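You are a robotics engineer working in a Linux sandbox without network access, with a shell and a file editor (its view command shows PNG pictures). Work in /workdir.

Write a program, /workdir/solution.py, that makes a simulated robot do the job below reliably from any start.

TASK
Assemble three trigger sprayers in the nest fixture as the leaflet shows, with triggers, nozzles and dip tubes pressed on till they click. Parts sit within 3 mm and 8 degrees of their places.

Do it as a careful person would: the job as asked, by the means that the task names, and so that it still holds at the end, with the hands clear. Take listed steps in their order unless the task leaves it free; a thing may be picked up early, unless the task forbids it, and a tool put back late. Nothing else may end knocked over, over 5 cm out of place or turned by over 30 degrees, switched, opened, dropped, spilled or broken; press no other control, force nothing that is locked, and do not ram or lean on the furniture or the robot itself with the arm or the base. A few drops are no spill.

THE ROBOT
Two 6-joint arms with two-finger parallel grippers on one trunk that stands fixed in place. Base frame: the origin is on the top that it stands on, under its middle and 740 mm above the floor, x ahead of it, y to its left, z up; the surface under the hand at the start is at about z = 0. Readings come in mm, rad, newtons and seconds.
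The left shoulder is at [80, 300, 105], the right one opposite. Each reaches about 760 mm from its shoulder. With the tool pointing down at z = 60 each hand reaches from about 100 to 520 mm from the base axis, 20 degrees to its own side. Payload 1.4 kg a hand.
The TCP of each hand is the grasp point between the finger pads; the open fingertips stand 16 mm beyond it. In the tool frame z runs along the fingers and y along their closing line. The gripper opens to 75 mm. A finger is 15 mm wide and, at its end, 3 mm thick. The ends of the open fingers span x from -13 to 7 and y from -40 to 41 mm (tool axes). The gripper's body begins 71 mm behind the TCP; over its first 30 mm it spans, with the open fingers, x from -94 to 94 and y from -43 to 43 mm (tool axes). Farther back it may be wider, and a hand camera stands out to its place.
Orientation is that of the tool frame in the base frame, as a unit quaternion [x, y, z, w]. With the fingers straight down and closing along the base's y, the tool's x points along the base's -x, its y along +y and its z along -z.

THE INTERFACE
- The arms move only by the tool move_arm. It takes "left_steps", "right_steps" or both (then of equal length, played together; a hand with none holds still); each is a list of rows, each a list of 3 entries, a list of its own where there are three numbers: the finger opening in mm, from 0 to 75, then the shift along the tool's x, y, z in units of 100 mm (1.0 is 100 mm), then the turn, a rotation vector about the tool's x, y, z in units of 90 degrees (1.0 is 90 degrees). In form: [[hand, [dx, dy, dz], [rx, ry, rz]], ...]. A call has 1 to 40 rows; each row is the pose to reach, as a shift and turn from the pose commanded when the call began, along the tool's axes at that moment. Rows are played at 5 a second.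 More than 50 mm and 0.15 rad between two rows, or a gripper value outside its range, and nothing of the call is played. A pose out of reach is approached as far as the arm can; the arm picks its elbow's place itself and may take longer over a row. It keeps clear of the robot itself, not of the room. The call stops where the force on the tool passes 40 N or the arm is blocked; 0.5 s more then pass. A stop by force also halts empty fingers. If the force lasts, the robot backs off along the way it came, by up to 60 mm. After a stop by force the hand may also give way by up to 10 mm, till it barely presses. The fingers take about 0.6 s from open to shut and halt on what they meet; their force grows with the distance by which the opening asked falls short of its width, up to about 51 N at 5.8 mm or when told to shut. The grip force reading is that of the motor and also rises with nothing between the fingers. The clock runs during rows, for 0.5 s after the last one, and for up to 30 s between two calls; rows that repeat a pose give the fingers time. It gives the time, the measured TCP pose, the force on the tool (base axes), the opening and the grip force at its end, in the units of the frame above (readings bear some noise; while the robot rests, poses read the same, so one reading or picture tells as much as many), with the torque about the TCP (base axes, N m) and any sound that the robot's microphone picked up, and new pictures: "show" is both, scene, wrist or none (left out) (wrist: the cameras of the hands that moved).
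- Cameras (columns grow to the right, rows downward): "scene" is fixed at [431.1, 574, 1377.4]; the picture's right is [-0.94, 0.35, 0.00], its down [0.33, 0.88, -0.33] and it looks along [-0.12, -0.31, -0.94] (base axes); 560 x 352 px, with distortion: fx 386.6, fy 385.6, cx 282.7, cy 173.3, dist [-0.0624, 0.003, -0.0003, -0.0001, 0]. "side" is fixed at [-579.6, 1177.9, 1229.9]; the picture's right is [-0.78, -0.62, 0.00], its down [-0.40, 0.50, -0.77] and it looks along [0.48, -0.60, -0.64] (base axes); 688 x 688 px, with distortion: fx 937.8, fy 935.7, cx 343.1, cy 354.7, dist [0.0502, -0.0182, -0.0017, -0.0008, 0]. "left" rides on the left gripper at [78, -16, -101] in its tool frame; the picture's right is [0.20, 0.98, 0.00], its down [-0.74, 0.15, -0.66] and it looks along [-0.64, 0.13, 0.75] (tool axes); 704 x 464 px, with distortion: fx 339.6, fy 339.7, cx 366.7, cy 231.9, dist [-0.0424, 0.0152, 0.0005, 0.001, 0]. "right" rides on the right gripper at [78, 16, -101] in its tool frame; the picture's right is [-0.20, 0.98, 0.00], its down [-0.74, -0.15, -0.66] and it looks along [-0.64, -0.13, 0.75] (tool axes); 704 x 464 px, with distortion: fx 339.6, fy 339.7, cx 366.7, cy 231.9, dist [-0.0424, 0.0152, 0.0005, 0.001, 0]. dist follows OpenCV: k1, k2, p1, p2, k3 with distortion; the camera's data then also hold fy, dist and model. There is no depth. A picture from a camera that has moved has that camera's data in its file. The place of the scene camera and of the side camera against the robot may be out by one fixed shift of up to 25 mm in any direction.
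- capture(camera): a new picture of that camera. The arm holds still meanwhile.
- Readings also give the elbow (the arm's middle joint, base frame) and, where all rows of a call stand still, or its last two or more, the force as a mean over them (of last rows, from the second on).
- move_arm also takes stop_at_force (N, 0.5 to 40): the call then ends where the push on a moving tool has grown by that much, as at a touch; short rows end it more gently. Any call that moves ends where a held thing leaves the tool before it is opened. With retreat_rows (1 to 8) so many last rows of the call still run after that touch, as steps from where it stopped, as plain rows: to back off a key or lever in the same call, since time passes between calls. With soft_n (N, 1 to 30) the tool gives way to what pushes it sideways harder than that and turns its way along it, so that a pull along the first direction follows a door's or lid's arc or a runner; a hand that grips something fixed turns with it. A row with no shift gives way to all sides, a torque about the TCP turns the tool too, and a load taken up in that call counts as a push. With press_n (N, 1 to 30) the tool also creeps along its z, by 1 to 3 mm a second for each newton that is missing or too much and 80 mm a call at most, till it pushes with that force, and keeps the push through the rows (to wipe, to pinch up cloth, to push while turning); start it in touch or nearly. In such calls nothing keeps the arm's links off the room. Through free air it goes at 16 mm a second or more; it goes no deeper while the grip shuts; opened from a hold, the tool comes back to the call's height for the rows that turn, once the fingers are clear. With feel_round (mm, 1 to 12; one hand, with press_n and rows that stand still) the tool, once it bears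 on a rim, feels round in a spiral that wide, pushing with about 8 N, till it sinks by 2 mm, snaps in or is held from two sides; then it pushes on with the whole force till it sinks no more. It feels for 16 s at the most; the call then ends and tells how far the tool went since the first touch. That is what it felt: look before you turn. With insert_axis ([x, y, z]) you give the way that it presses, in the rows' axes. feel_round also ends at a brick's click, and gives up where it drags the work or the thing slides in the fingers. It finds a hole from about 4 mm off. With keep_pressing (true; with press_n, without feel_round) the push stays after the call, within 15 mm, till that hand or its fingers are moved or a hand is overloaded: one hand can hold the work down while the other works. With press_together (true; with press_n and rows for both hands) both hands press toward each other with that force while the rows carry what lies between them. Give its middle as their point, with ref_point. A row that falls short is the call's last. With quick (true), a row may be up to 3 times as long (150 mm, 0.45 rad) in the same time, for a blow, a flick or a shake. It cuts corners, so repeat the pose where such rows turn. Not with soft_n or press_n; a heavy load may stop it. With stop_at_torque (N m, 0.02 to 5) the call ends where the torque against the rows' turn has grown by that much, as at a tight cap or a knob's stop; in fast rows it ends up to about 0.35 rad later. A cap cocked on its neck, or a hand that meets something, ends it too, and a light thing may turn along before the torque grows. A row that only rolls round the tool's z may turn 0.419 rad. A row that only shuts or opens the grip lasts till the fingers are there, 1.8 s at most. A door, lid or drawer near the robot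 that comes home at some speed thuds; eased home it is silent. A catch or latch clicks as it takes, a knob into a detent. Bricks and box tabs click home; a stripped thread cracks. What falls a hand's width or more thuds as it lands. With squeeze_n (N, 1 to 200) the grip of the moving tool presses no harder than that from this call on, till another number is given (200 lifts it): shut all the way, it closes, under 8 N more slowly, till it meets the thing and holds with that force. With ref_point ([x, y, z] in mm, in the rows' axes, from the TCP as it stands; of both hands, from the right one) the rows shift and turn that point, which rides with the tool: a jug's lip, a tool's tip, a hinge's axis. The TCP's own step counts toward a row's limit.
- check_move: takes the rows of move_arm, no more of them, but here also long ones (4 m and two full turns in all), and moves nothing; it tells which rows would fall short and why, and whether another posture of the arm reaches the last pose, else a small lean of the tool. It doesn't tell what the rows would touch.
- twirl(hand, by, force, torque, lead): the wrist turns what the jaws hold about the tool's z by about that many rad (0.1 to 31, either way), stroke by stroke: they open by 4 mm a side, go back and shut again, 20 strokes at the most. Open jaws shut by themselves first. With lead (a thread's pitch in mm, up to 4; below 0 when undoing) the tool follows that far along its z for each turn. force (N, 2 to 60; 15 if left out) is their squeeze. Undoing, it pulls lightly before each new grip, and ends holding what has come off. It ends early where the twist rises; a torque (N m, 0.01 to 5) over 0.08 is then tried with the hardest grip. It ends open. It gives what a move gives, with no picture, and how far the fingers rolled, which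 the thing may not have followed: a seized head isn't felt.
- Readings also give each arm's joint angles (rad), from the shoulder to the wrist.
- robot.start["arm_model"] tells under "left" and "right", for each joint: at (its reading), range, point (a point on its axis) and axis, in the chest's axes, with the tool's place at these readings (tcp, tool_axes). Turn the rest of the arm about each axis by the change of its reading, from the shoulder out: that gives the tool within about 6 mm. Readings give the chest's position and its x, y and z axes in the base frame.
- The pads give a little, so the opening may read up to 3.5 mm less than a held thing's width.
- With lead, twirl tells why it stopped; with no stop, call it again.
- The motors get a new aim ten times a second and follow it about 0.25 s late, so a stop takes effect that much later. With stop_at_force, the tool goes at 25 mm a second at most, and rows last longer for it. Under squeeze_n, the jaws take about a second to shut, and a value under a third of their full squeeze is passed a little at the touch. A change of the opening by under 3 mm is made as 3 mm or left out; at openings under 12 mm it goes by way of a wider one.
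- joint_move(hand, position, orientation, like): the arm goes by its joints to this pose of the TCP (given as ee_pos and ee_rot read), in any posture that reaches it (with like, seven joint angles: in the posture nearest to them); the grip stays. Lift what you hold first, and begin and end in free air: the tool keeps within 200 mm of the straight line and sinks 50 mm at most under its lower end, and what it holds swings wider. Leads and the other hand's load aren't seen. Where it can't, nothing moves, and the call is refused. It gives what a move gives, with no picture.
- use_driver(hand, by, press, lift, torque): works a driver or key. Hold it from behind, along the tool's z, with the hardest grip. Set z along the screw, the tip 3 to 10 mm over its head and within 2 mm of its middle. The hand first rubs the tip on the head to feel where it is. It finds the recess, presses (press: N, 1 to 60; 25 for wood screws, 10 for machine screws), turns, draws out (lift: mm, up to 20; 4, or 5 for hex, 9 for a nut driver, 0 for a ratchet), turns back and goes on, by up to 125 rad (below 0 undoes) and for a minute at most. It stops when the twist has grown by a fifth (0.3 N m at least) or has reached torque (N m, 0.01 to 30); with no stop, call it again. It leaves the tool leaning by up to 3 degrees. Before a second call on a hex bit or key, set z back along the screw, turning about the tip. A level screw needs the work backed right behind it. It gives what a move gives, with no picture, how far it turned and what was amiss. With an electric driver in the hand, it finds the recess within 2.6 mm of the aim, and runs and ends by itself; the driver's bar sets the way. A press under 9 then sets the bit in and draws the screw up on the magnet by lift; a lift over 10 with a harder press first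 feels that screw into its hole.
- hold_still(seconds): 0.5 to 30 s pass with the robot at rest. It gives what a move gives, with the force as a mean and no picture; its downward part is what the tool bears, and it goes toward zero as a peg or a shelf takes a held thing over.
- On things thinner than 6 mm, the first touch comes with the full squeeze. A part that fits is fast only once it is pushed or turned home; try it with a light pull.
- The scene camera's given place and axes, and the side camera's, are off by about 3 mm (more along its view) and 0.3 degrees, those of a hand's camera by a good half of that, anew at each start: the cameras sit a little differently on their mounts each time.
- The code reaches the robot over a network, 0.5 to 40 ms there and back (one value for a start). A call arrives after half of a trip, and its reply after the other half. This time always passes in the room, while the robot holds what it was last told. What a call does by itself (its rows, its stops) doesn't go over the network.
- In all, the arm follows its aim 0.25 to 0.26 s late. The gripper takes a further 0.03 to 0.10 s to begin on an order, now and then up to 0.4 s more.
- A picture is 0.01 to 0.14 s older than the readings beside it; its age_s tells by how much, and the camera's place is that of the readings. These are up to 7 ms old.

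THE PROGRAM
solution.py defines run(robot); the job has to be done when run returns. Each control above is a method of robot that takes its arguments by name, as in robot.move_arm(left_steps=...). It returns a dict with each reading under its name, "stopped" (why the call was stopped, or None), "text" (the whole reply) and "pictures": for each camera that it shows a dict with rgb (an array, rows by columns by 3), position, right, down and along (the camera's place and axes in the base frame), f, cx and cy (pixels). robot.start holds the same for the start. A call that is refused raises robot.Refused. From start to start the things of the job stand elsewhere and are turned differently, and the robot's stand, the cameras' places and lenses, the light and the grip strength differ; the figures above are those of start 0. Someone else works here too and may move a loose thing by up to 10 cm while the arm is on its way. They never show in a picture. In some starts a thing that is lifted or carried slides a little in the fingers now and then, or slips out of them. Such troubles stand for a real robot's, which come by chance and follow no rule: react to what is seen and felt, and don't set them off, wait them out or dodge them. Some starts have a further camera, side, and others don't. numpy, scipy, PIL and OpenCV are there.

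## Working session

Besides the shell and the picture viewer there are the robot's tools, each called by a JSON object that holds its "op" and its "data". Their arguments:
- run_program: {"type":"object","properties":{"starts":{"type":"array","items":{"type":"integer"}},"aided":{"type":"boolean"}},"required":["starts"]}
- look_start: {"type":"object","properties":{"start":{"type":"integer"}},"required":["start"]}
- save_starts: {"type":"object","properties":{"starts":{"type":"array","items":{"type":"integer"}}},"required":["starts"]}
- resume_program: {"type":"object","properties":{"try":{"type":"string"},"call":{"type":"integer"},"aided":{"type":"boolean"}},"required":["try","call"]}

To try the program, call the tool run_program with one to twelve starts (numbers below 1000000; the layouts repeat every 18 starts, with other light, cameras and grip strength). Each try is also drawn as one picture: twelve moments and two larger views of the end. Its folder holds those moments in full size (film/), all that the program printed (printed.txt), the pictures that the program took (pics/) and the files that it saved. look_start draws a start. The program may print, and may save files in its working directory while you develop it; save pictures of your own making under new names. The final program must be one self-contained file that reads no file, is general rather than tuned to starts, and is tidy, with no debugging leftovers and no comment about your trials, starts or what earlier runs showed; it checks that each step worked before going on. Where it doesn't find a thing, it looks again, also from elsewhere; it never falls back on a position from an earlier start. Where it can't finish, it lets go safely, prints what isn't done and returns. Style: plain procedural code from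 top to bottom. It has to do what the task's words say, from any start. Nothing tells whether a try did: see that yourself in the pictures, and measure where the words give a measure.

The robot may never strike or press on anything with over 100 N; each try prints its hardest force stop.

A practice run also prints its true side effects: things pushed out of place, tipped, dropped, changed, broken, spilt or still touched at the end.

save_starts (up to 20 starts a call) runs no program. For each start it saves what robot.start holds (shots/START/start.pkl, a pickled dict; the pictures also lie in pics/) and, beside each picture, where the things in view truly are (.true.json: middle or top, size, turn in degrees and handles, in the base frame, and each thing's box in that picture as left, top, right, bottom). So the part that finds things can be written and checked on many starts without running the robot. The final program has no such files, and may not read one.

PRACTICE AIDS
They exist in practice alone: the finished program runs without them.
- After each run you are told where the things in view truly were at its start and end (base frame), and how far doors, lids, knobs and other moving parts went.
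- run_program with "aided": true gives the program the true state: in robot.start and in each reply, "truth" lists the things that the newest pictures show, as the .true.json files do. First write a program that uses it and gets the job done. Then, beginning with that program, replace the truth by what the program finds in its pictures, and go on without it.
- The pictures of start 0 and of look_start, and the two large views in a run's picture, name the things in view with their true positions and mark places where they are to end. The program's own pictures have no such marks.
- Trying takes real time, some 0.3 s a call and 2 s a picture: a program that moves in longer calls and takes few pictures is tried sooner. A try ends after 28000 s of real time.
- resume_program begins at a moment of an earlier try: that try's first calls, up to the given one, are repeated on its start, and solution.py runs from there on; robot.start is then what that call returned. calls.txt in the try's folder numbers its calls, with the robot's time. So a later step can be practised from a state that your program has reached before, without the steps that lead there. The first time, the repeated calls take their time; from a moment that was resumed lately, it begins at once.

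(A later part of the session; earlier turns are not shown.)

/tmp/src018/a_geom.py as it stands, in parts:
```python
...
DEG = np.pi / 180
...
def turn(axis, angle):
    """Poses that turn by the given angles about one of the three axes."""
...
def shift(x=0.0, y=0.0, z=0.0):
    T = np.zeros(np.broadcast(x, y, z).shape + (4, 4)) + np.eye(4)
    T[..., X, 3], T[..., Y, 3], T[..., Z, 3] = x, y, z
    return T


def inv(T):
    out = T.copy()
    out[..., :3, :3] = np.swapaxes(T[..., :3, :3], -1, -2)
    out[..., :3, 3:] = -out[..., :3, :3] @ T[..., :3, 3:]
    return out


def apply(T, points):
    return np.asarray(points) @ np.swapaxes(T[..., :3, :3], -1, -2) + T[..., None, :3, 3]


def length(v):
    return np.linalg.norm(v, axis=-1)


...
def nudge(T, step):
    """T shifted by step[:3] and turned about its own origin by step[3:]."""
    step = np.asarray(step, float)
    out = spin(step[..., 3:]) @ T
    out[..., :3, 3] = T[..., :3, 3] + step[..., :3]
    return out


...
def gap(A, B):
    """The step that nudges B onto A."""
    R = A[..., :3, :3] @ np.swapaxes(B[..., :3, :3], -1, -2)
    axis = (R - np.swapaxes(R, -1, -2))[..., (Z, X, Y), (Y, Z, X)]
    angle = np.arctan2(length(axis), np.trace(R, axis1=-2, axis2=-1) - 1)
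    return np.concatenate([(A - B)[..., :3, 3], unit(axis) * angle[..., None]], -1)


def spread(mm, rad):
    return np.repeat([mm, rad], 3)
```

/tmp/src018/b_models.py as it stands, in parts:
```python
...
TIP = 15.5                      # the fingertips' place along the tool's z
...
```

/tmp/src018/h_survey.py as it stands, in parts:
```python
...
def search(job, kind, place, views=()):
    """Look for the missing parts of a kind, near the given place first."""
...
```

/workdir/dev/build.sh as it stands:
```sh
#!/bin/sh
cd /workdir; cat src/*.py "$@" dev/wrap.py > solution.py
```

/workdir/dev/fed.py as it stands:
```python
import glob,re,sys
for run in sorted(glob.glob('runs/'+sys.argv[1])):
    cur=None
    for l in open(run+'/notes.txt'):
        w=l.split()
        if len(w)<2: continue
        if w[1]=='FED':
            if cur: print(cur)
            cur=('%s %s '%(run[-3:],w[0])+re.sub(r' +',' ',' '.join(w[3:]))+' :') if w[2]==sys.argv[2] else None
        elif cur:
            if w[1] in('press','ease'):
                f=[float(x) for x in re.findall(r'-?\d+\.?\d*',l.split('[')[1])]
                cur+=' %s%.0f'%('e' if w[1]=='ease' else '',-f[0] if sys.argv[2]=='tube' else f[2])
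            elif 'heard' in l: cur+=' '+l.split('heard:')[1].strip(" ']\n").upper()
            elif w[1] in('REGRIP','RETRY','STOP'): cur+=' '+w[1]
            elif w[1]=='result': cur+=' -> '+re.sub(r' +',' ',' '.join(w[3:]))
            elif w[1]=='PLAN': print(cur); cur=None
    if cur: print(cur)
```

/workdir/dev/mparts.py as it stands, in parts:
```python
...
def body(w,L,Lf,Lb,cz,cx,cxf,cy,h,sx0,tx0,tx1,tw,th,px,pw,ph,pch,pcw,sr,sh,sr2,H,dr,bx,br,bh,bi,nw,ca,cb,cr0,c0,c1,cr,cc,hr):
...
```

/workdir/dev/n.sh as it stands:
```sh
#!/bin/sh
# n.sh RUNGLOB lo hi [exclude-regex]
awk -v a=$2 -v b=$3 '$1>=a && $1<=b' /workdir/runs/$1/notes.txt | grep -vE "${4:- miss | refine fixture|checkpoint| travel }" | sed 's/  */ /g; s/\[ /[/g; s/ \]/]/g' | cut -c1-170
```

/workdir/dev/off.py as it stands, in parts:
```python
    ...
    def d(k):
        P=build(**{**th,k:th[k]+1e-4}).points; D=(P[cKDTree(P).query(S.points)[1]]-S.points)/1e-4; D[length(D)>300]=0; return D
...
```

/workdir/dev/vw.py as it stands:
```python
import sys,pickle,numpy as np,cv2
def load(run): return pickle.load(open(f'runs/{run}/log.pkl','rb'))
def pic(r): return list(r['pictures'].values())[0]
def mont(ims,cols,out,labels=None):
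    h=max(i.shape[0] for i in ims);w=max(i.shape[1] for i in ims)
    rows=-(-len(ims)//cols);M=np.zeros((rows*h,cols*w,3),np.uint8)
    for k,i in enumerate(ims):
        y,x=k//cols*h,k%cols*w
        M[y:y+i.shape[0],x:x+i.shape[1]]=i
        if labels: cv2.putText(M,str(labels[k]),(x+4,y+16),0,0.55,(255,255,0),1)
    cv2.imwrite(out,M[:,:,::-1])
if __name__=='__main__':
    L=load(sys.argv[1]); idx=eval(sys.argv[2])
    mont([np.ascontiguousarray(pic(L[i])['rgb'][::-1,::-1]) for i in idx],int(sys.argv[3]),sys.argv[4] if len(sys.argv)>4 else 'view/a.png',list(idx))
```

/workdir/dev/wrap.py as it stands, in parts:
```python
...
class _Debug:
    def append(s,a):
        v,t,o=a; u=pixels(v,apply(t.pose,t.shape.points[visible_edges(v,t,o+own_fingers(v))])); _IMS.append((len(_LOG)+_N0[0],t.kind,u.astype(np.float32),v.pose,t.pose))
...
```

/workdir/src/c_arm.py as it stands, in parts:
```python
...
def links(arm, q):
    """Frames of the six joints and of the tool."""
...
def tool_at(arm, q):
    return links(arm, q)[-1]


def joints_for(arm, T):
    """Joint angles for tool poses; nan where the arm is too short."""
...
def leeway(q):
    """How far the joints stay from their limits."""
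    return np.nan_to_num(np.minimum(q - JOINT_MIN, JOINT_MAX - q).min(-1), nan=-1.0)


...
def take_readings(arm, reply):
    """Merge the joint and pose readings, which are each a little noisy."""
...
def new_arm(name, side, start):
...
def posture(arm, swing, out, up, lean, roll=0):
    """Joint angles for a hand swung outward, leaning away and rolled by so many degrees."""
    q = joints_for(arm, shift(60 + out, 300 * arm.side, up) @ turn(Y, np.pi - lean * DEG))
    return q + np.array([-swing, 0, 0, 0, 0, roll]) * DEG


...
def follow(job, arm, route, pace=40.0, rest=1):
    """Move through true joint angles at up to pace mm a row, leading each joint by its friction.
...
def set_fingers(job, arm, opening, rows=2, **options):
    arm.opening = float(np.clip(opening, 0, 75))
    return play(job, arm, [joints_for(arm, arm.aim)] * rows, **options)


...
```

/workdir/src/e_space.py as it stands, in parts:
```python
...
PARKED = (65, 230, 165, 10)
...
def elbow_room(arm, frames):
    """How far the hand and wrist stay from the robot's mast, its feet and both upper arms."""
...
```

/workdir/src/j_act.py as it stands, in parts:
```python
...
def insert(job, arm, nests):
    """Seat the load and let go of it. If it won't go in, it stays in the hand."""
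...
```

```bash
cd /workdir && cat > dev/x_body2.py <<'EOF'


def run(robot):
    import pickle
    job = Record(robot=robot, reply=robot.start, clicks=0,
                 arms=[new_arm("left", 1, robot.start), new_arm("right", -1, robot.start)])
    for arm in job.arms:
        follow(job, arm, [posture(arm, 0, 260, 150, 5), posture(arm, *PARKED)], rest=0)
    rng = np.random.default_rng(int(abs(robot.start["left_ee_pos"][0]) * 10 + robot.start["left_ee_pos"][1] * 1000))
    out = []
    for arm in job.arms[::-1]:
      other = arm.side > 0
      follow(job, arm, [posture(arm, -50 if other else -10, 300 if other else 260, 150, 5)])
      for opening in (27, 75, 0):
        set_fingers(job, arm, opening, 5); n = len(out)
        while len(out) < n + (260 if opening == 27 else 100):
            az = (rng.uniform(10, 110) if other else rng.uniform(-40, 100)) * DEG
            z = rng.choice([4, 4, 8, 15, 35])
            lean, side = (rng.uniform(0, 60), rng.uniform(-50, 50))
            roll = rng.uniform(-180, 180)
            poses = []
            for r in np.arange(190, 50, -4):
                p = [60, -300] + r * np.array([np.cos(az), np.sin(az)])
                poses.append(shift(*p, z) @ turn(Z, az + np.pi) @ turn(Y, np.pi - lean * DEG) @ turn(X, side * DEG) @ turn(Z, roll * DEG) @ shift(z=-TIP))
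            poses = np.array(poses)
            ok = leeway(joints_for(arm, poses)) > 0.03
            if ok[:30].sum() < 28:
                continue
            poses = poses[ok]
            lead = tool_at(arm, np.linspace(arm.q, joints_for(arm, poses[0]), 7)[1:-1])
            steps = [gap(inv(arm.aim) @ T, np.eye(4)) for T in [*lead, *poses]]
            try:
                text = robot._r.check_move(**{arm.name + "_steps": [[opening, (s[:3] / 100).tolist(), (s[3:] / (90 * DEG)).tolist()] for s in steps]})["text"]
            except robot.Refused as e:
                text = "REFUSED " + str(e)
            out.append((poses, opening, other, text))
      follow(job, arm, [posture(arm, *PARKED)])
    pickle.dump(out, open("body.pkl", "wb"))
    print(out[0][3][:300])
EOF
dev/build.sh dev/x_body2.py
```

```text
(no output)
```

{"op": "run_program", "data": {"starts": [73], "aided": true}}

```text
start 73: the program ran to its end; ended at 44 s after 933 calls; force stops 0; side effects: none; picture: runs/022_start73/film.png
truly, at the start (base frame, mm): sprayer body middle [273.0, 480.0, 35.0], turned -16.0 degrees; pump piston middle [235.0, -32.0, 10.0], turned -114.0 degrees; sprayer body middle [505.0, 516.0, 35.0], turned 115.0 degrees; pump piston middle [419.0, -214.0, 10.0], turned 39.0 degrees; sprayer body middle [155.0, 186.0, 35.0], turned -59.0 degrees; pump piston middle [257.0, -120.0, 18.0], turned 148.0 degrees; blue trigger middle [168.0, -134.0, 7.0], turned 100.0 degrees; blue nozzle middle [284.0, 188.0, 8.0], turned 105.0 degrees; dip tube middle [235.0, 384.0, 20.0], turned -90.0 degrees; blue trigger middle [252.0, 21.0, 7.0], turned 135.0 degrees; blue nozzle middle [127.0, -260.0, 8.0], turned 70.0 degrees; dip tube middle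 [235.0, 336.0, 20.0], turned -90.0 degrees; blue trigger middle [469.0, -235.0, 7.0], turned 152.0 degrees; blue nozzle middle [143.0, 39.0, 8.0], turned -115.0 degrees; dip tube middle [235.0, 288.0, 20.0], turned -90.0 degrees; leaflet middle [564.0, 56.0, 133.0], turned -99.0 degrees
truly, at the end (base frame, mm): sprayer body middle [273.0, 480.0, 35.0], turned -16.0 degrees; pump piston middle [235.0, -32.0, 10.0], turned -114.0 degrees; sprayer body middle [505.0, 516.0, 35.0], turned 115.0 degrees; pump piston middle [419.0, -214.0, 10.0], turned 39.0 degrees; sprayer body middle [155.0, 186.0, 35.0], turned -59.0 degrees; pump piston middle [257.0, -120.0, 18.0], turned 148.0 degrees; blue trigger middle [168.0, -134.0, 7.0], turned 100.0 degrees; blue nozzle middle [284.0, 188.0, 8.0], turned 105.0 degrees; dip tube middle [235.0, 384.0, 20.0], turned -90.0 degrees; blue trigger middle [252.0, 21.0, 7.0], turned 135.0 degrees; blue nozzle middle [127.0, -260.0, 8.0], turned 70.0 degrees; dip tube middle [235.0, 336.0, 20.0], turned -90.0 degrees; blue trigger middle [469.0, -235.0, 7.0], turned 152.0 degrees; blue nozzle middle [143.0, 39.0, 8.0], turned -115.0 degrees; dip tube middle [235.0, 288.0, 20.0], turned -90.0 degrees
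right hand would fall short: row 24, 25, 26, 27, 28, 29, 30, 31, 32, 33, 34, 35, 36, 37, 38, 39, 40 (row 24: the arm would meet the robot's body; short by 3.0 mm and 0.0 rad; no clear posture reaches the last pose from here)
VERDICT ('BAD', 3, [('body', ([273.0, 480.0, 35.0], 0, -16.0)), ('piston', None), ('trigger', None), ('nozzle', None), ('tube', None), ('body', ([505.0, 516.0, 35.0], 0, 115.0)), ('piston', None), ('trigger', None), ('nozzle', None), ('tube', None), ('body', ([155.0, 186.0, 35.0], 0, -59.0)), ('piston', None), ('trigger', None), ('nozzle', None), ('tube', None)]) []
calls 12 pics 0 cpu 5
```

```bash
cd /workdir && cat > dev/t10.py <<'EOF'
import sys; sys.path.insert(0,'/workdir/dev')
from off import *
import re,collections
from scipy.optimize import least_squares
D=pickle.load(open('/workdir/runs/022_start73/body.pkl','rb'))
B=[]; why=collections.Counter()
for poses,op,other,text in D:
    m=re.search(r'fall short: row ([\d, ]+) \(row \d+: ([^;]*); short by ([\d.]+)',text)
    if not m: why[other,text[:50]]+=1; continue
    k=min(map(int,m.group(1).split(',')))-6
    why[other,m.group(2),k<1]+=1
    if k<1: continue
    B.append((nudge(poses[k],gap(poses[k-1],poses[k])*min(1,max(0,float(m.group(3))-.5)/4)),op,other,m.group(2)))
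T=np.array([b[0] for b in B]); op=np.array([b[1] for b in B]); oth=np.array([b[2] for b in B]); w=np.array([b[3] for b in B])
tip=apply(T,[(0,0,TIP)])[:,0]; r=length(tip[:,:2]-[60,-300])
if __name__=='__main__':
  print(why)
  for o in(0,1):
    arm=Record(side=1 if o else -1)
    for p in (0,27,75):
        k=np.flatnonzero((oth==o)&(op==p)); e=elbow_room(arm,links(arm,joints_for(arm,T[k])))
        print(o,p,len(k),'r',np.percentile(r[k],[0,5,25,50,75,100]),'model',np.percentile(e,[0,5,25,50,75,95,100]))
    k=np.flatnonzero(oth==o)
    for i in k[np.argsort(r[k])[:8]]:
        az=np.arctan2(tip[i,1]+300,tip[i,0]-60); M=turn(Z,-az)@T[i]
        print(' r%.0f z%.0f az%.0f op%d'%(r[i],tip[i,2],az/DEG,op[i]),'z',M[:3,2],'x',M[:3,0],w[i][-12:])
EOF
python3 dev/t10.py
```

```text
Counter({(False, "the arm would meet the robot's body", False): 363, (True, "the arm would meet the robot's body", False): 252, (True, "the arm would meet the robot's body", True): 157, (False, 'every row is in reach'): 47, (False, "the arm would meet the robot's body", True): 41, (True, 'every row is in reach'): 27, (True, 'the arm would meet the other arm', False): 24, (False, 'joint 6 at its end (1 is at the shoulder)', True): 9})
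0 0 71 r [ 58.    65.    81.75  97.5  113.75 174.  ] model [-66.48 -56.65 -40.79 -26.62  -9.58  12.72  23.71]
0 27 210 r [ 56.5   62.    77.62  94.   117.5  162.  ] model [-66.13 -56.08 -41.55 -19.28  -5.21   8.69  25.64]
0 75 82 r [ 57.5   68.57  89.62 106.   127.88 186.  ] model [-46.53 -39.97 -21.29 -12.82  -6.09  19.42  21.28]
 r56 z4 az16 op27 z [-0.38  0.5  -0.78] x [-0.82 -0.56  0.04] robot's body
 r56 z4 az39 op27 z [-0.59 -0.53 -0.61] x [-0.81  0.43  0.41] robot's body
 r57 z4 az50 op27 z [-0.15  0.75 -0.64] x [0.11 0.66 0.74] robot's body
 r57 z35 az1 op75 z [-0.16 -0.75 -0.64] x [-0.99  0.1   0.12] robot's body
 r58 z4 az58 op75 z [-0.62 -0.46 -0.63] x [-0.78  0.4   0.48] robot's body
 r58 z4 az56 op27 z [-0.16  0.75 -0.65] x [0.31 0.66 0.69] robot's body
 r58 z35 az18 op0 z [-0.33  0.5  -0.8 ] x [0.13 0.86 0.49] robot's body
 r58 z4 az-5 op27 z [-0.59  0.46 -0.66] x [-0.81 -0.3   0.51] robot's body
1 0 52 r [ 61.5   62.    93.   105.25 114.   186.  ] model [-71.61 -57.21 -40.33 -24.09 -14.23  -1.29  12.45]
1 27 163 r [ 58.   69.5  94.  114.  129.5 190. ] model [-70.35 -60.97 -31.8  -16.32  -4.85  11.1   22.36]
1 75 61 r [ 57.5  66.  102.  122.  145.5 188.5] model [-48.2  -43.25 -25.97 -10.54   6.34  21.19  33.89]
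 r57 z4 az56 op75 z [-0.66 -0.03 -0.75] x [-0.51  0.75  0.42] robot's body
 r58 z15 az24 op27 z [-0.26 -0.45 -0.86] x [-0.96  0.23  0.17] robot's body
 r58 z4 az22 op27 z [-0.24 -0.5  -0.83] x [-0.94  0.34  0.06] robot's body
 r61 z4 az39 op27 z [-0.45 -0.05 -0.89] x [-0.82  0.42  0.39] he other arm
 r61 z35 az28 op27 z [-0.3  -0.62 -0.73] x [-0.63  0.7  -0.34] robot's body
 r61 z35 az12 op27 z [-0.37 -0.74 -0.56] x [-0.29  0.66 -0.69] robot's body
 r61 z35 az25 op0 z [-0.67 -0.22 -0.71] x [ 0.62  0.37 -0.7 ] he other arm
 r62 z4 az32 op27 z [-0.26 -0.54 -0.8 ] x [-0.87  0.49 -0.05] robot's body
```

```bash
cd /workdir && cat > dev/t11.py <<'EOF'
import sys; sys.path.insert(0,'/workdir/dev')
from off import *
import re
from scipy.optimize import least_squares
R=[]
for f in glob.glob('/workdir/runs/019_*/body.pkl')+['/workdir/runs/022_start73/body.pkl']:
  for poses,op,other,text in pickle.load(open(f,'rb')):
    side=1 if ('019' in f or other) else -1; op=75 if '019' in f else op
    m=re.search(r'fall short: row ([\d, ]+) \(row \d+: ([^;]*); short by ([\d.]+)',text)
    if not m:
        if 'every' in text: R.append((poses[-1],op,side,0))
        continue
    k=min(map(int,m.group(1).split(',')))-6
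    if k<1 or 'meet' not in m.group(2): continue
    st=gap(poses[k-1],poses[k])
    if length(st[:3])>7: continue
    R.append((nudge(poses[k],st*min(1,max(0,float(m.group(3))-.5)/length(st[:3]))),op,side,1 if 'body' in m.group(2) else 2))
T,op,side,y=map(np.array,zip(*R))
F=np.zeros((7,len(T),4,4))
for s in(1,-1): a=Record(side=s); F[:,side==s]=links(a,joints_for(a,T[side==s]))
def seg(P,a,b):
    d=b-a; t=np.clip(((P-a)*d).sum(-1)/((d*d).sum(-1)+1e-9),0,1); return length(P-a-t[...,None]*d)
A=np.array
def dist(p):
    S=p[14:].reshape(-1,6); L=np.zeros((len(T),len(S),3))+S[:,:3]; L[...,1]+=S[:,4]*(op[:,None]-27)/75+S[:,5]*side[:,None]
    P=apply(T,L); r=S[:,3]
    m1=(A([p[0],0,0]),A([p[1],0,p[2]])); m2=(m1[1],A([p[3],0,400])); Q=P*1; Q[...,1]=abs(Q[...,1])-300; Q[...,0]-=60
    W=np.stack([F[3][:,:3,3],F[4][:,:3,3]],1)
    return np.stack([np.minimum(seg(P,*m1)-p[4],seg(P,*m2)-p[5])-r,(seg(W,*m2)-p[6]).min(1)[:,None]+0*r,
        seg(Q,A([0,0,p[9]]),A([0,0,p[7]]))-r-p[8],seg(Q,A([0,-p[12],0]),A([0,p[12],0]))-r-p[13],seg(P,apply(F[1],[(0,0,p[10])]),apply(F[1],[(0,0,264)]))-r-p[11]],1)
def res(p):
    d=dist(p).min((1,2)); return np.r_[np.where(y==1,d,np.minimum(d,0)),(p-p0)/25]
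base=np.r_[13,-14,77,-116,41,27,69, 59,60,20,0,45,60,30, 95,0,-111,13,0,-20, -69,36,-67,33,0,0, -78,-47,-62,24,0,0, -14,10,-45,25,30,0, -13,-10,-45,25,-30,0, 3,0,-114,45,0,0, -40,0,-60,35,0,0].astype(float)
if __name__=='__main__':
  rng=np.random.default_rng(0); best=None; p0=base
  for it in range(14):
    p=(base if it<6 else best.x)+rng.normal(size=len(base))*(0 if it==0 else 7)
    for s in (8,3): r=least_squares(res,p,loss='cauchy',f_scale=s,max_nfev=40); p=r.x
    if best is None or r.cost<best.cost: best=r
  p=best.x; print(best.cost,p[:14].round()); print(p[14:].reshape(-1,6).round()); D=dist(p); d=D.min((1,2)); k=D.reshape(len(d),-1).argmin(1)
  print(np.bincount(k[y==1],minlength=35).reshape(5,7))
  for j in range(5):
    m=(y==1)&(k//7==j)
    if m.any(): print(j,np.percentile(d[m],[0,5,25,50,75,95,100]))
  print('free',np.sort(d[y==0])[:8],'other',np.sort(d[y==2])); pickle.dump(p,open('/tmp/p.pkl','wb'))
EOF
time OMP_NUM_THREADS=1 python3 dev/t11.py
```

```text
5057.304692310376 [  33.   -1.   79. -106.   28.   16.   71.   50.   47.   50.  -11.   37.   72.   51.]
[[  87.    0. -112.   21.    2.  -21.]
 [ -82.   38.  -55.   20.    9.    6.]
 [ -74.   13.  -61.   31.  -86.   -1.]
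 [ -24.   11.  -24.   28.   33.    2.]
 [  -4.  -14.  -18.   19.  -44.   -2.]
 [   7.  -25.  -52.    8.   39.  -62.]
 [ -23.  -12.  -70.   48.   -5.   -9.]]
[[ 65  32  63   7  46  14  19]
 [ 15   0   0   0   0   0   0]
 [  0   1   3   2  12   8   0]
 [  3  14  22 151 217   3  12]
 [ 87   7   5   4   5  30  51]]
0 [-33.89  -6.38  -1.76   0.14   2.76  11.39  33.66]
1 [-16.32  -9.02  -1.64  -0.17   3.31  16.87  18.43]
2 [-12.77  -5.63  -0.34   0.88   5.16  18.43  32.88]
3 [-37.1  -12.47  -3.59   0.75   6.45  20.23  41.37]
4 [-11.12  -6.3   -1.94   0.08   2.85   8.3   34.67]
free [-17.96 -14.38 -13.1  -10.85 -10.66  -9.24  -7.86  -7.81] other [-6.15 -5.35 -4.08 -1.43 -0.09  1.    1.21  1.73  1.81  1.86  1.98  2.31  2.55  3.63  3.91  4.13  4.19  4.34  5.02  5.63  5.76  7.45  7.52  8.93  9.82 10.91 12.93 13.71 14.18 14.8  14.85 16.33 16.59
 16.87 17.81 19.33 21.22 24.16 24.68 25.48 26.63 26.99 27.84 28.35 28.39 34.82 40.61 44.51 48.79 48.98 51.16 54.1  54.28 57.32 60.75 61.16 61.22 62.38 64.33 65.22 69.29 73.62 79.06 83.26 84.3  85.11
 85.92 87.4  88.86 94.17 95.34]
real	1m59.956s
user	1m59.766s
sys	0m0.160s
```

```bash
cd /workdir && cat > /tmp/a.py <<'EOF'
import sys; sys.path.insert(0,'/workdir/dev')
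from t11 import *
def dist2(p):
    S=p[12:].reshape(-1,4); L=np.zeros((len(T),len(S),3))+S[:,:3]; L[:,0,1]*=side
    P=np.hstack([apply(T,L),F[3][:,None,:3,3],F[4][:,None,:3,3]]); r=np.r_[S[:,3],42,42]
    m1=(A([p[0],0,0]),A([p[1],0,p[2]])); m2=(m1[1],A([p[3],0,400])); Q=P*1; Q[...,1]=abs(Q[...,1])-300; Q[...,0]-=60
    O=P-np.c_[60+0*side,-300*side,0*side][:,None]
    return np.stack([seg(P,*m1)-p[4],seg(P,*m2)-p[5],seg(Q,A([0,-p[6],p[7]]),A([0,p[6],p[7]]))-p[8],seg(O,A([0,0,p[9]]),A([0,0,370]))-p[10],seg(P,apply(F[1],[(0,0,0)]),apply(F[1],[(0,0,264)]))-p[11]],1)-r
p0=np.r_[25,-5,79,-110,35,24, 72,0,51, 80,50,40, 87,-21,-112,21, -78,38,-58,26,-76,-30,-61,26,-24,19,-24,28,-4,-22,-18,19,-23,-5,-70,46].astype(float)
def res(p):
    d=dist2(p).min((1,2)); return np.r_[np.where(y==1,d,np.minimum(d,0)),(p-p0)/8]
p=p0
for s in (10,5): p=least_squares(res,p,loss='soft_l1',f_scale=s,max_nfev=60).x
print(p[:12].round(),p[12:].reshape(-1,4).round().tolist()); D=dist2(p).min(2); d=D.min(1)
for j in range(5):
    m=(y==1)&(D.argmin(1)==j)
    if m.any(): print(j,m.sum(),np.percentile(d[m],[0,5,25,50,75,95,100]))
EOF
OMP_NUM_THREADS=1 python3 /tmp/a.py
```

```text
[ 35.  -3.  82. -99.  38.  25.  71.  51.  36.  80.  29.  42.] [[87.0, -20.0, -111.0, 13.0], [-86.0, 57.0, -59.0, 8.0], [-82.0, -43.0, -65.0, 19.0], [-12.0, 12.0, -20.0, 29.0], [-8.0, -16.0, -11.0, 25.0], [-30.0, 1.0, -96.0, 62.0]]
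0 160 [-35.52 -14.06  -3.18   0.15   3.89  11.38  17.93]
1 98 [-23.99  -5.93  -2.37  -0.58   2.63   8.85  33.75]
2 462 [-27.6  -15.95  -4.66   0.4    5.85  17.97  27.  ]
3 4 [ 1.11  1.39  2.52  4.86  8.18 11.64 12.51]
4 174 [-18.12 -10.43  -4.08   0.38   4.13  12.71  37.25]
```

```bash
cd /workdir && python3 dev/fed.py '021*' tube | sed 's/ -> \(....\).*/ \1/' | grep -vE "^t(73|74|79|82|83|86)" | cut -c2-100
```

```text
72 496 (0, 0) 7.46 [-9.7 1.1 8.9] : RETRY
72 504 (0, 0) 6.69 [-7.5 0.5 4.2] : RETRY
72 513 (1.4, 0) 1.16 [-1.1 0.5 0.3] : 7 12 12 SNAP 14 e7 e5 0.75
72 562 (0, 0) 0.77 [-3.3 1.5 -0.1] : 6 10 14 15 SNAP 18 e12 e4 0.77
72 612 (0, 0) 0.91 [-4.2 2.2 0.8] : 5 8 14 SNAP 17 e8 e4 0.73
78 508 (0, 0) 3.84 [-11.6 0.3 6.4] : 9 13 15 SNAP 22 e10 e8 e3 0.73
78 559 (0, 0) 4.19 [-8.9 -0.4 -0.5] : 9 16 21 21 STOP RETRY
78 593 (0, 0) 0.43 [-3.4 2.4 0.5] : 6 9 15 SNAP 14 e7 e6 e4 0.77
78 643 (0, 0) 4.23 [-6.1 1.1 4.1] : 8 7 13 SNAP 16 e10 e6 0.77
84 490 (0, 0) 7.22 [-6. 2. 1.2] : RETRY
84 499 (0, 0) 8.15 [-5.6 1.1 0.7] : RETRY
84 508 (1.4, 0) 1.31 [-4.1 0.7 0.4] : 4 10 13 15 SNAP 19 e12 e7 e6 0.78
84 559 (0, 0) 0.28 [-4.1 2.7 -0.5] : 7 9 13 SNAP 16 e10 e3 0.76
84 609 (0, 0) 5.23 [-10.8 2. 1.8] : RETRY
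84 618 (0, 0) 0.01 [-3. 2.9 -0.7] : 5 8 11 17 SNAP 20 e12 e5 0.76
85 692 (0, 0) 5.08 [-5.6 0.2 -1.4] : RETRY
85 701 (0, 0) 6.69 [-1.3 -0.6 0.5] : RETRY
85 711 (1.4, 0) 5.16 [-8. 1. -1.5] : RETRY
85 721 (-1.4, 0) 5.02 [-6.4 0. -1.3] : RETRY
85 731 (0, 1.3) 5.38 [-8.9 1.1 -0.6] : RETRY
85 740 (0, -1.3) 6.90 [-4.1 -0.1 -0.2] : RETRY
85 749 (2.7, 0) 0.23 [-3. -0.3 -0.3] : 2 8 12 SNAP 16 e6 0.75
85 798 (0, 0) 5.13 [-9. -0.5 1.4] : RETRY
85 808 (0, 0) 4.56 [-10. 1.3 1.6] : RETRY
85 818 (1.4, 0) 5.00 [-9.2 0.1 2.2] : RETRY
85 828 (-1.4, 0) 4.88 [-10.3 0.7 1.3] : RETRY
85 838 (0, 1.3) 4.88 [-10. 1.5 0.8] : RETRY
85 848 (0, -1.3) 5.34 [-6.4 -0.8 2.2] : RETRY
85 857 (2.7, 0) -0.43 [-3.7 1. -0.3] : 4 9 12 SNAP 16 e8 e4 0.73
85 906 (0, 0) 7.16 [-12.3 0.9 10. ] : RETRY
85 916 (0, 0) 5.99 [-6.3 -0.6 0.6] : RETRY
85 925 (1.4, 0) 6.97 [-5.1 1.3 -0.2] : RETRY
85 934 (-1.4, 0) 6.64 [-5.3 0.4 1. ] : RETRY
85 943 (0, 1.3) 0.89 [-2.7 2.1 2.1] : 7 13 17 SNAP 14 e8 e8 e4 0.76
87 585 (0, 0) 6.97 [-9.3 -0.2 9.4] : RETRY
87 594 (0, 0) 6.76 [-3.5 -0.2 0.9] : RETRY
87 603 (1.4, 0) 0.62 [-3.7 1.5 2.1] : 6 8 10 SNAP 14 e9 e4 0.69
87 652 (0, 0) 6.56 [-5.7 1.6 1.6] : RETRY
87 661 (0, 0) 5.36 [-12.8 0.7 9.3] : RETRY
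87 670 (1.4, 0) 0.61 [-4.7 1. 3.3] : 7 12 14 SNAP 18 e10 e4 0.71
87 740 (0, 0) 0.04 [-1.1 1.5 0. ] : 6 8 12 SNAP 18 e11 e4 0.75
89 613 (0, 0) 0.97 [-4.5 1.8 0.1] : 5 8 13 15 SNAP 20 e10 e9 e3 0.73
89 664 (0, 0) 4.71 [-7.6 -0.1 5.1] : RETRY
89 674 (0, 0) 5.20 [-8.3 -1.9 2. ] : RETRY
89 684 (1.4, 0) 4.24 [-8.8 0.5 5.4] : 9 14 16 SNAP 20 e10 e7 e4 0.80
89 734 (0, 0) 0.79 [-3.3 2.1 0. ] : 4 9 13 SNAP 15 e9 e3 0.74
```

```bash
cd /workdir && dev/n.sh 021_start85 678 750 ' miss | refine |checkpoint| travel |WEDGED|RETRY' | cut -c1-80; cat dev/pr.py | head -30
```

```text
681 grip tube [-0.3 -1.3 -0.2 0.1 -0.1 0.2] 10.40 11.80 [-1.4 1.1 3.]
682 held tube 0.59 [-0. 0.2 -0.1 -0.2 0.3 -0.3]
685 held tube 0.48 [0.1 -0. 0. 0.1 -0.1 0.1]
687 held tube 0.47 [0.1 -0. 0. 0.1 -0.1 0.1]
688 in 10.10 [-9. 2.3 -1.2] [-1.1 -0.2 0.]
689 in 6.73 [-7. 1.5 -3.1] [-2.6 0.7 0.3]
690 in 3.37 [-6.3 1.5 -4.7] [-3.5 0.4 0.5]
691 in 0.00 [-5.7 2.7 -4.9] [0. -2.1 -0.4]
692 FED tube (0, 0) 5.08 [-5.6 0.2 -1.4]
695 held tube 0.49 [0.2 0.2 0.1 0.1 -0.1 0.1]
697 held tube 0.52 [0.2 0.1 0.1 0.1 -0.1 0.2]
698 in 10.10 [-9.6 2.4 -2.] [-1.8 0.2 -0.2]
699 in 6.73 [-7.9 2. -2.4] [-2.6 0. -0.4]
700 in 3.37 [-7. 1.9 -4.3] [-4.5 0.9 -0.2]
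701 in 0.00 [-6.7 3.2 -5.7] [-1.3 -0.6 0.5]
701 FED tube (0, 0) 6.69 [-1.3 -0.6 0.5]
704 held tube 0.49 [0.1 -0. 0.1 0.2 -0.3 0.3]
706 held tube 0.52 [-0. -0.2 -0. 0.3 -0.4 0.3]
707 in 10.10 [-9.1 1.7 -1.8] [-1.4 0.7 0.]
708 in 6.73 [-7.4 1.9 -2.5] [-2.5 0.8 -1.5]
709 in 3.37 [-6.5 2.8 -4.3] [-5. 0.5 -0.5]
710 in 0.00 [-6.2 3.3 -5.9] [-1.9 0. 0.6]
711 FED tube (1.4, 0) 5.16 [-8. 1. -1.5]
714 held tube 0.47 [0. -0.1 0. 0.2 -0.3 0.2]
716 held tube 0.44 [0. -0.2 -0. 0.2 -0.3 0.2]
717 in 10.10 [-9.9 2.4 -2.7] [-1.8 0.8 -0.6]
718 in 6.73 [-7.6 1.7 -3.1] [1.8 -0.6 1.1]
719 in 3.37 [-6.5 1.7 -4.5] [-4.5 0.3 0.2]
720 in 0.00 [-6. 2.9 -6.6] [-3.7 -0.5 0.]
721 FED tube (-1.4, 0) 5.02 [-6.4 0. -1.3]
724 held tube 0.54 [0. -0. 0. 0.1 -0.5 0.2]
726 held tube 0.51 [-0. -0.1 -0. 0.2 -0.4 0.1]
727 in 10.10 [-10.2 2.2 -2.5] [-1.3 1.4 -0.3]
728 in 6.73 [-7.3 2.7 -3.2] [-0.8 -0.1 0.4]
729 in 3.37 [-6.8 2. -4.1] [-2.3 1.6 -0.3]
730 in 0.00 [-6.2 2.6 -5.6] [-5.5 0.9 1.]
731 FED tube (0, 1.3) 5.38 [-8.9 1.1 -0.6]
734 held tube 0.57 [-0.2 -0.2 -0.3 0.1 -0.7 0.2]
736 held tube 0.53 [-0.1 -0.1 -0.1 0. -0.6 0.1]
737 in 10.10 [-9.8 2. -2.1] [-1.3 0.2 -0.5]
738 in 6.73 [-7.4 1.2 -3.] [-2.7 0.7 0.]
739 in 3.37 [-6.8 2.7 -4.7] [-5.2 0.6 -0.8]
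740 in 0.00 [-6.9 2.8 -6.] [-4.1 -0.1 -0.2]
740 FED tube (0, -1.3) 6.90 [-4.1 -0.1 -0.2]
743 held tube 0.51 [-0. 0. -0. -0. -0.6 0.1]
745 held tube 0.42 [-0. -0.2 -0. 0.1 -0.5 0.1]
746 in 10.10 [-10. 3. -2.6] [-1. 0.3 -1.3]
747 in 6.73 [-5.4 1.3 -1.7] [-2.4 1. -1.4]
748 in 3.37 [-3.7 2. -2.3] [-1.5 1.1 -0.7]
749 in 0.00 [-0.2 1.1 -2.5] [-3. -0.3 -0.3]
749 FED tube (2.7, 0) 0.23 [-3. -0.3 -0.3]
750 press [-2.1 -0.7 0.4] 0
"""pr.py RUN lo hi : reported TCP relative to first call, force, width, sounds"""
import sys,glob,pickle,numpy as np
from scipy.spatial.transform import Rotation as R
run=glob.glob('/workdir/runs/'+sys.argv[1])[0]; lo,hi=int(sys.argv[2]),int(sys.argv[3])
n0,L,CK,IMS=pickle.load(open(run+'/log.pkl','rb')); ref=None
for c in range(lo,hi+1):
    n,k,r=L[c-1-n0]; h='left' if 'left_steps' in k else 'right'; Q=R.from_quat(r[h+'_ee_rot']); p=np.array(r[h+'_ee_pos'])+Q.apply([0,0,15])
    if ref is None: ref=p,Q; print('ref',p.round())
    f=lambda a,d=1:' '.join('%.*f'%(d,x) for x in a)
    tr=[t for t in r.get('truth') or [] if r.get('pictures') and len(sys.argv)>4 and t['name'].split()[-1] in sys.argv[4] and abs(t['centre'][1]-p[1])<35 and abs(t['centre'][0]-p[0])<80]
    print(c,'p',f(p-ref[0]),'| r',f(np.degrees((Q*ref[1].inv()).as_rotvec())),'| F',f(r.get(h+'_mean force',r[h+'_wrist_force']),0),'| w',r[h+'_width'],r['text'].partition('heard:')[2].split('\n')[0],'STOP' if r['stopped'] else '',*[(t['centre'],t['tilt'],t['yaw']) for t in tr])
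```

```bash
cd /workdir && cat > dev/ms.py <<'EOF'
import glob,re,sys,numpy as np
np.set_printoptions(precision=1,suppress=True,linewidth=200)
num=lambda s:[float(x) for x in re.findall(r'-?\d+\.?\d*',s)]
ALL={}
for run in sorted(glob.glob('/workdir/runs/'+sys.argv[1])):
    N=open(run+'/notes.txt').read().split('\n'); out={}
    first=None
    for l in N:
        w=l.split()
        if len(w)<3: continue
        if w[1]=='in' and first is None: first=num(l.split('[')[1])
        if w[1]=='PLAN': first=None
        if w[1]=='FED':
            if first: out.setdefault(w[2],[]).append(first+[num(l.split(')')[1])[0]])
            first=None
    print(run[-3:],end=' ')
    for k,v in out.items():
        v=np.array(v); c=[1,2] if k=='tube' else [0,1]; print(k[:3],len(v),v[:,c].mean(0),end=' '); ALL.setdefault(k,[]).extend(v[:,c+[3]].tolist() if run[-2:]!='85' else [])
    print()
for k,v in ALL.items():
    v=np.array(v); bad=v[:,2]>{'tube':4.5,'piston':8,'body':4}.get(k,6); print(k,len(v),bad.sum(),'good',v[~bad,:2].mean(0),v[~bad,:2].std(0),'bad',v[bad,:2].tolist())
EOF
python3 dev/ms.py '021*'
```

```text
t72 bod 3 [0.1 0.2] pis 4 [-0.2 -0.2] tri 3 [0.5 0.6] noz 3 [0.4 0.4] tub 5 [-0.  -0.5] 
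t73 bod 3 [0. 0.] pis 4 [-0.4  0.6] tri 3 [ 0.4 -0.1] noz 2 [-0.4  0. ] tub 2 [-0.1  0.6] 
t74 bod 3 [-0.4 -0. ] pis 3 [-0.6  0.8] tri 3 [0.1 0.4] noz 3 [0.8 0.6] tub 3 [-0.6 -0.1] 
t78 bod 3 [-0.1 -0.2] pis 3 [-0.2  0.5] tri 3 [ 0.4 -0. ] noz 3 [-0.5  0.5] tub 4 [-0.5  0.2] 
t79 bod 3 [-0.1 -0.2] pis 5 [-0.2  0.1] tri 2 [-0.1  0.6] noz 2 [-0.1  0.6] tub 2 [-0.4  0.2] 
t82 bod 3 [-0.3  0. ] pis 4 [-0.7 -0.2] tri 3 [ 0.8 -0. ] noz 3 [-0.4  0.1] tub 3 [0.2 0.4] 
t83 bod 3 [ 0.1 -0. ] pis 3 [-0.3 -0.1] tri 3 [0.5 0.5] noz 3 [-0.1  0.2] tub 3 [-0.4 -0.2] 
t84 bod 3 [-0.4  0.1] pis 3 [-0.8 -0.1] tri 3 [0.3 0.5] noz 3 [-0.2 -0.3] tub 6 [-0.1 -0.3] 
t85 bod 4 [-0.6  0.7] pis 4 [-0.4 -0.1] tri 3 [ 1.1 -1.2] noz 11 [ 3.2 -1.4] tub 19 [ 2.2 -1.9] 
t86 bod 3 [-0.1  0. ] pis 3 [0.2 0. ] tri 3 [0.2 0.3] noz 3 [ 0.  -0.2] tub 3 [-1.1  0.4] 
t87 bod 3 [0.5 0. ] pis 3 [-0.1 -0.2] tri 3 [-0.2 -0.1] noz 3 [ 0.8 -0.2] tub 7 [ 0.5 -1.4] 
t89 bod 3 [-0.4 -0.3] pis 3 [-0.4  0.1] tri 12 [ 6.9 -2.1] noz 3 [-0.3 -0.1] tub 5 [-0.6 -0.5] 
body 33 0 good [-0.1 -0. ] [0.5 0.5] bad []
piston 38 5 good [-0.4  0.2] [0.5 0.6] bad [[0.4, -0.8], [-0.3, 0.9], [0.6, -0.6], [-0.3, -0.6], [-0.5, -0.4]]
trigger 41 9 good [0.5 0. ] [1.6 1.1] bad [[8.1, -1.5], [7.8, -1.5], [6.1, -0.6], [9.0, -1.5], [8.9, -2.5], [7.6, -2.2], [6.7, -0.4], [10.0, -2.3], [10.5, -5.8]]
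nozzle 31 0 good [0.  0.1] [0.6 0.5] bad []
tube 43 11 good [-0.3 -0.1] [0.5 0.9] bad [[0.1, -0.8], [0.5, -0.9], [-0.3, -1.1], [-0.2, -1.1], [-0.8, 0.5], [0.6, -0.8], [1.0, -1.1], [1.8, -2.3], [1.2, -0.4], [-1.1, -0.1], [-1.1, -0.7]]
```

```bash
cd /workdir && cat > /tmp/a.py <<'EOF'
import sys; sys.path.insert(0,'/workdir/dev')
from off import *
import re
num=lambda s:[float(x) for x in re.findall(r'-?\d+\.?\d*',s)]
def load(run):
    n0,L,CK,IMS=pickle.load(open(run+'/log.pkl','rb')); N=open(run+'/notes.txt').read().split('\n'); R=[]
    for l,nx in zip(N,N[1:]):
        w=l.split()
        if len(w)>2 and w[1]=='miss' and ' in ' not in nx:
            n,k,r=L[int(w[0])-1]; h='left' if 'left_steps' in k else 'right'; s=k[h+'_steps']
            if s[-1]!=s[-2] if len(s)>1 else True: continue
            a=Record(name=h,side=1 if h=='left' else -1); take_readings(a,r); dq=np.array(num(l.split('[')[2]))*1e-3
            R.append((int(w[0]),int(w[2]),a.side,*tool_at(a,a.q)[:3,3],*gap(tool_at(a,a.q),tool_at(a,a.q-dq))*spread(1,1e3),*dq*1e3))
    return np.array(R)
R=np.vstack([load('/workdir/runs/021_start%d'%s) for s in (72,73,82,83,84,86)])
for lo,hi in((0,8),(8,40),(40,150),(150,9999)):
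    m=(R[:,1]>=lo)&(R[:,1]<hi); print(lo,m.sum(),R[m,6:12].mean(0),R[m,6:12].std(0),R[m,12:].std(0))
R=load('/workdir/runs/021_start85')
np.set_printoptions(precision=1)
for r in R[(R[:,0]>615)&(R[:,0]<700)]: print(r[:6].astype(int),r[6:12])
EOF
python3 /tmp/a.py
```

```text
0 0 [nan nan nan nan nan nan] [nan nan nan nan nan nan] [nan nan nan nan nan nan]
8 1 [ 0.1   1.01 -0.95  4.04  1.07  0.2 ] [0. 0. 0. 0. 0. 0.] [0. 0. 0. 0. 0. 0.]
40 1 [-1.33  0.04  0.65 -2.13  0.09  3.79] [0. 0. 0. 0. 0. 0.] [0. 0. 0. 0. 0. 0.]
150 33 [ 0.1   0.56  0.16  0.7  -0.07 -0.44] [0.94 1.04 1.24 5.97 3.79 6.38] [3.11 4.22 8.41 7.59 5.37 6.99]/tmp/a.py:17: RuntimeWarning: Mean of empty slice.
  m=(R[:,1]>=lo)&(R[:,1]<hi); print(lo,m.sum(),R[m,6:12].mean(0),R[m,6:12].std(0),R[m,12:].std(0))
numpy/_core/_methods.py:136: RuntimeWarning: invalid value encountered in divide
  ret = um.true_divide(
numpy/_core/_methods.py:222: RuntimeWarning: Degrees of freedom <= 0 for slice
  ret = _var(a, axis=axis, dtype=dtype, out=out, ddof=ddof,
numpy/_core/_methods.py:180: RuntimeWarning: invalid value encountered in divide
  arrmean = um.true_divide(arrmean, div, out=arrmean,
numpy/_core/_methods.py:211: RuntimeWarning: invalid value encountered in divide
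  ret = um.true_divide(
```

```bash
cd /workdir && sed -i 's/if s\[-1\]!=s\[-2\] if len(s)>1 else True: continue/if len(s)<2 or length(np.subtract(s[-1][1],s[-2][1]))>1e-4: continue/' /tmp/a.py && python3 /tmp/a.py 2>&1 | head -50
```

```text
0 69 [-0.13  0.3  -0.29  0.95  1.24  0.25] [1.03 0.7  0.9  3.01 4.28 2.62] [2.19 3.36 3.94 5.97 2.27 2.49]
8 303 [-0.1   0.26 -0.36  1.21  1.37  0.49] [0.75 0.64 0.98 3.48 3.58 2.68] [1.92 3.07 4.49 5.49 2.51 2.53]
40 168 [-0.38  0.3  -0.34  1.33  2.29  0.91] [0.8  0.97 0.86 4.23 3.09 3.93] [2.73 3.46 4.1  4.77 2.95 4.28]
150 388 [-0.04  0.14  0.04  0.53  0.17  0.43] [1.18 1.09 0.99 4.77 4.55 6.76] [2.68 3.96 6.19 5.72 5.16 6.88]
[621 372  -1 343 -29 138] [ -3.2  -0.8  -2.5  -4.8  -5.7 -23.1]
[ 623 1199   -1  159 -517  164] [-1.2  0.6 -0.6 -0.7 -4.9 -2.1]
[624 872   1 245  -2  91] [ 3.1  4.8 -2.1 12.3  2.1  5.4]
[626  60   1 246   6  43] [ 4.   1.8 -2.2 -0.4  3.8  6.2]
[627  30   1 244   7  19] [ 2.7  3.3 -3.5  5.2  3.  11.2]
[629  10   1 244   6  16] [ 2.9  3.3 -1.2  9.5 -2.7  4.6]
[635 749   1 420  66 114] [ 1.3  2.6 -4.7 20.1 10.4 -8.3]
[637  18   1 420  62 107] [ 2.3  3.5 -3.4  8.7  4.5  7.6]
[654 453   1 317 341 107] [ 1.1  1.5 -2.7  7.1 -3.9  6.6]
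[656  52   1 322 340  60] [ 0.2  1.5 -2.4  2.1 -0.5  5.1]
[657  23   1 322 341  38] [ 0.4  1.9 -2.3  3.6  3.4  5.6]
[659   7   1 323 340  33] [ 0.8  2.  -1.5  1.8  2.3  6.8]
[665 324   1 275  99  45] [ 0.9  2.9 -2.1  5.7  0.2  2.6]
[673  51   1 272 108  90] [ 1.8  2.2 -2.   4.8 -0.9  4.3]
[675 125   1 270 110  52] [ 1.5  4.  -2.4 10.   5.2 12.6]
[676  27   1 269 109  29] [ 1.6  3.1 -2.7  8.1  2.6  9.8]
[678   9   1 268 109  24] [ 0.2  3.4 -1.6  7.6  9.7  9.3]
[684 244   1 354 234  64] [ 3.9  1.6 -0.5  2.3 -3.6  7.4]
[686  10   1 361 232  64] [ 2.6  2.2 -0.6  1.7 -0.   8.6]
[693  56   1 351 234  64] [-0.   3.9 -1.6  6.3  5.5  5.6]
[694   7   1 351 233  64] [ 0.1  2.5 -1.2  0.8  2.2  7.9]
[696  12   1 360 234  63] [ 1.1  2.3 -1.6  3.7  5.7  0.5]
```

```bash
cd /workdir && dev/n.sh 021_start89 250 272 'checkpoint| travel |WEDGED|RETRY' | cut -c1-110; python3 dev/pr.py 021_start89 260 270 "trigger body"; python3 dev/ov.py 021_start89 "259,262,264" 3 420 tip
```

```text
251 refine fixture 0.85 553.03 [0.5 0.1 0.2 -0.1 -0.1 0.]
251 refine body 0.62 373.74 [0.8 0.3 0. -0.1 0. -0.2]
251 refine body 0.62 363.29 [0.2 -0.4 -0.4 -0.7 0.4 -0.2]
251 body 0.62 0.62 0.23
251 refine piston 0.58 42.72 [0. 0.2 -0.2 -0.4 0.5 -0.]
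251 result piston 0.58 [0. 0.2 -0.2 -0.4 0.5 -0.]
251 dot 0.58 0.5080071
251 PLAN trigger [204. -17.2 4.7] left 15.34 False
252 miss 311 [-0.6 0.8 -0.2] [1. -2.3 2.9 0.4 -0.4 -2.] [0.8 -0.6 0.2]
253 refine parts tray 0.72 592.75 [0.5 -0.3 -0.5 -0. 0.1 0.2]
253 refine trigger 0.92 117.95 [0.1 0.3 0. 0.1 -0.1 0.3]
253 belief 0.80
254 miss 57 [-0.1 0.8 0.6] [-1.5 -1.9 -0.8 4.1 -3. -1.8] [-0.2 -0.6 1.1]
255 miss 28 [-0.4 -0.5 0.8] [-0.3 -3.1 0.8 -2. -3.8 -1.] [-1.6 0.2 1.]
256 refine trigger 0.79 155.35 [-0.6 -0.4 0.4 0. -0.2 -0.4]
257 miss 9 [0.1 0.1 0.1] [-2.7 -2.9 3.1 -3. -5. 2.] [-0.8 0.2 1.9]
260 grip trigger [-0.1 0.5 0.3 -0.1 -0. 0.1] 15.80 16.70 [0.1 1.9 -0.3]
261 refine trigger 0.73 129.79 [-0.1 0.1 -0.1 -0. -0.5 0.5]
261 held trigger 0.73 [0.1 0.1 0.1 -0.2 -0.5 -0.4]
262 miss 30 [0.5 -0.1 0.1] [-1.6 -2.7 3.3 -4.8 -0.7 0.7] [0.4 0. -1.3]
263 miss 544 [7.5 -1.7 -0.6] [-0.9 -5.7 5.9 -37.1 -6. -2.1] [-4.2 0.4 -1.8]
264 refine trigger 0.79 129.75 [-0.1 0.1 0.1 0.2 0.1 -0.2]
264 held trigger 0.79 [0.1 0.1 -0.1 -0.2 0.2 0.2]
264 refine fixture 0.80 590.90 [-1.5 0.1 -0.3 0.1 0.1 0.1]
264 refine body 0.75 219.79 [0.4 -0.6 0. -0.1 -0.1 -0.4]
265 miss 32 [9.9 -1.3 0.4] [-0.5 -4.9 -2. -39.9 0.9 1.2] [-1.6 0.1 0.1]
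266 refine trigger 0.82 129.87 [-0.1 0.1 0.1 0.1 0.1 -0.3]
266 held trigger 0.82 [0.1 0.1 -0.1 -0.1 0.1 0.3]
266 refine fixture 0.77 582.36 [-0.4 -0.4 -0. 0.1 0.1 -0.1]
266 refine body 0.69 222.35 [0.5 -0.6 0. -0.1 -0.1 -0.5]
267 miss 31 [8.8 -1.9 -2.3] [-0.6 0.7 1. -38.5 -3.8 0.9] [-4.8 0.5 -2.2]
267 in 25.10 [8.1 -1.5 22.3] [-4.8 0.5 -2.2]
268 miss 28 [9.6 -1.8 0.3] [0.5 -5.2 -1.9 -39.2 0.2 2.2] [-0.7 -0.1 2.]
268 in 22.00 [8.7 -1.6 21.7] [-0.7 -0.1 2.]
269 miss 31 [10.6 -2.3 2.6] [0.6 -8.7 -6.8 -39.4 -1.9 0.4] [-4.6 0.8 11.4]
269 FED trigger (0, 0) 22.50 [-4.6 0.8 11.4]
270 miss 43 [6.2 -1.1 -2.2] [-0.1 -3.1 9.5 -34. -0.2 2.4] [1.5 -0.4 -0.3]
271 miss 14 [7.9 -1.1 -1.3] [-0.2 -2. 2.7 -35.3 0.7 0.9] [-2.4 0.2 -2.4]
272 refine trigger 0.79 129.80 [-0.1 0.1 0.1 -0.1 0.1 -0.1]
272 held trigger 0.79 [0.1 0.1 -0.1 0.1 0.1 0.1]
272 refine fixture 0.78 600.82 [0.2 -0.1 -0.1 -0. 0.1 -0.]
272 refine body 0.74 230.82 [0.7 -0.7 0. -0.1 -0. -0.5]
ref [190. -37.  17.]
260 p 0.0 0.0 0.0 | r 0.0 0.0 0.0 | F 0 2 -0 | w 15.8  
261 p 0.0 0.0 0.0 | r 0.0 0.0 0.0 | F -0 2 -0 | w 15.8   ([184.0, -17.0, 8.0], 33, -93.0)
262 p 0.6 0.1 28.4 | r -0.3 0.0 0.2 | F 0 0 -1 | w 15.8  
263 p 253.8 268.2 86.1 | r 3.6 27.0 1.7 | F -4 0 -2 | w 15.6  
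264 p 253.7 268.2 85.9 | r 3.7 27.1 1.7 | F -4 0 -1 | w 15.6   ([421.0, 235.0, 51.0], 0, -90.0) ([428.0, 233.0, 110.0], 4, -90.0)
265 p 254.5 267.1 79.3 | r 4.2 27.8 1.5 | F -2 0 0 | w 15.6  
266 p 254.5 267.1 79.3 | r 4.4 27.8 1.5 | F -2 0 -0 | w 15.6   ([421.0, 235.0, 51.0], 0, -90.0) ([429.0, 234.0, 104.0], 4, -90.0)
267 p 253.3 265.6 73.0 | r 4.4 28.8 1.4 | F -5 0 -2 | w 15.6  
268 p 254.1 265.9 72.6 | r 4.6 28.8 1.4 | F -1 -0 2 | w 15.6  
269 p 255.1 265.3 71.5 | r 4.5 28.8 1.3 | F -5 1 11 | w 15.6  
270 p 251.2 266.3 84.4 | r 4.3 27.5 1.4 | F 2 -0 -0 | w 15.6  
```

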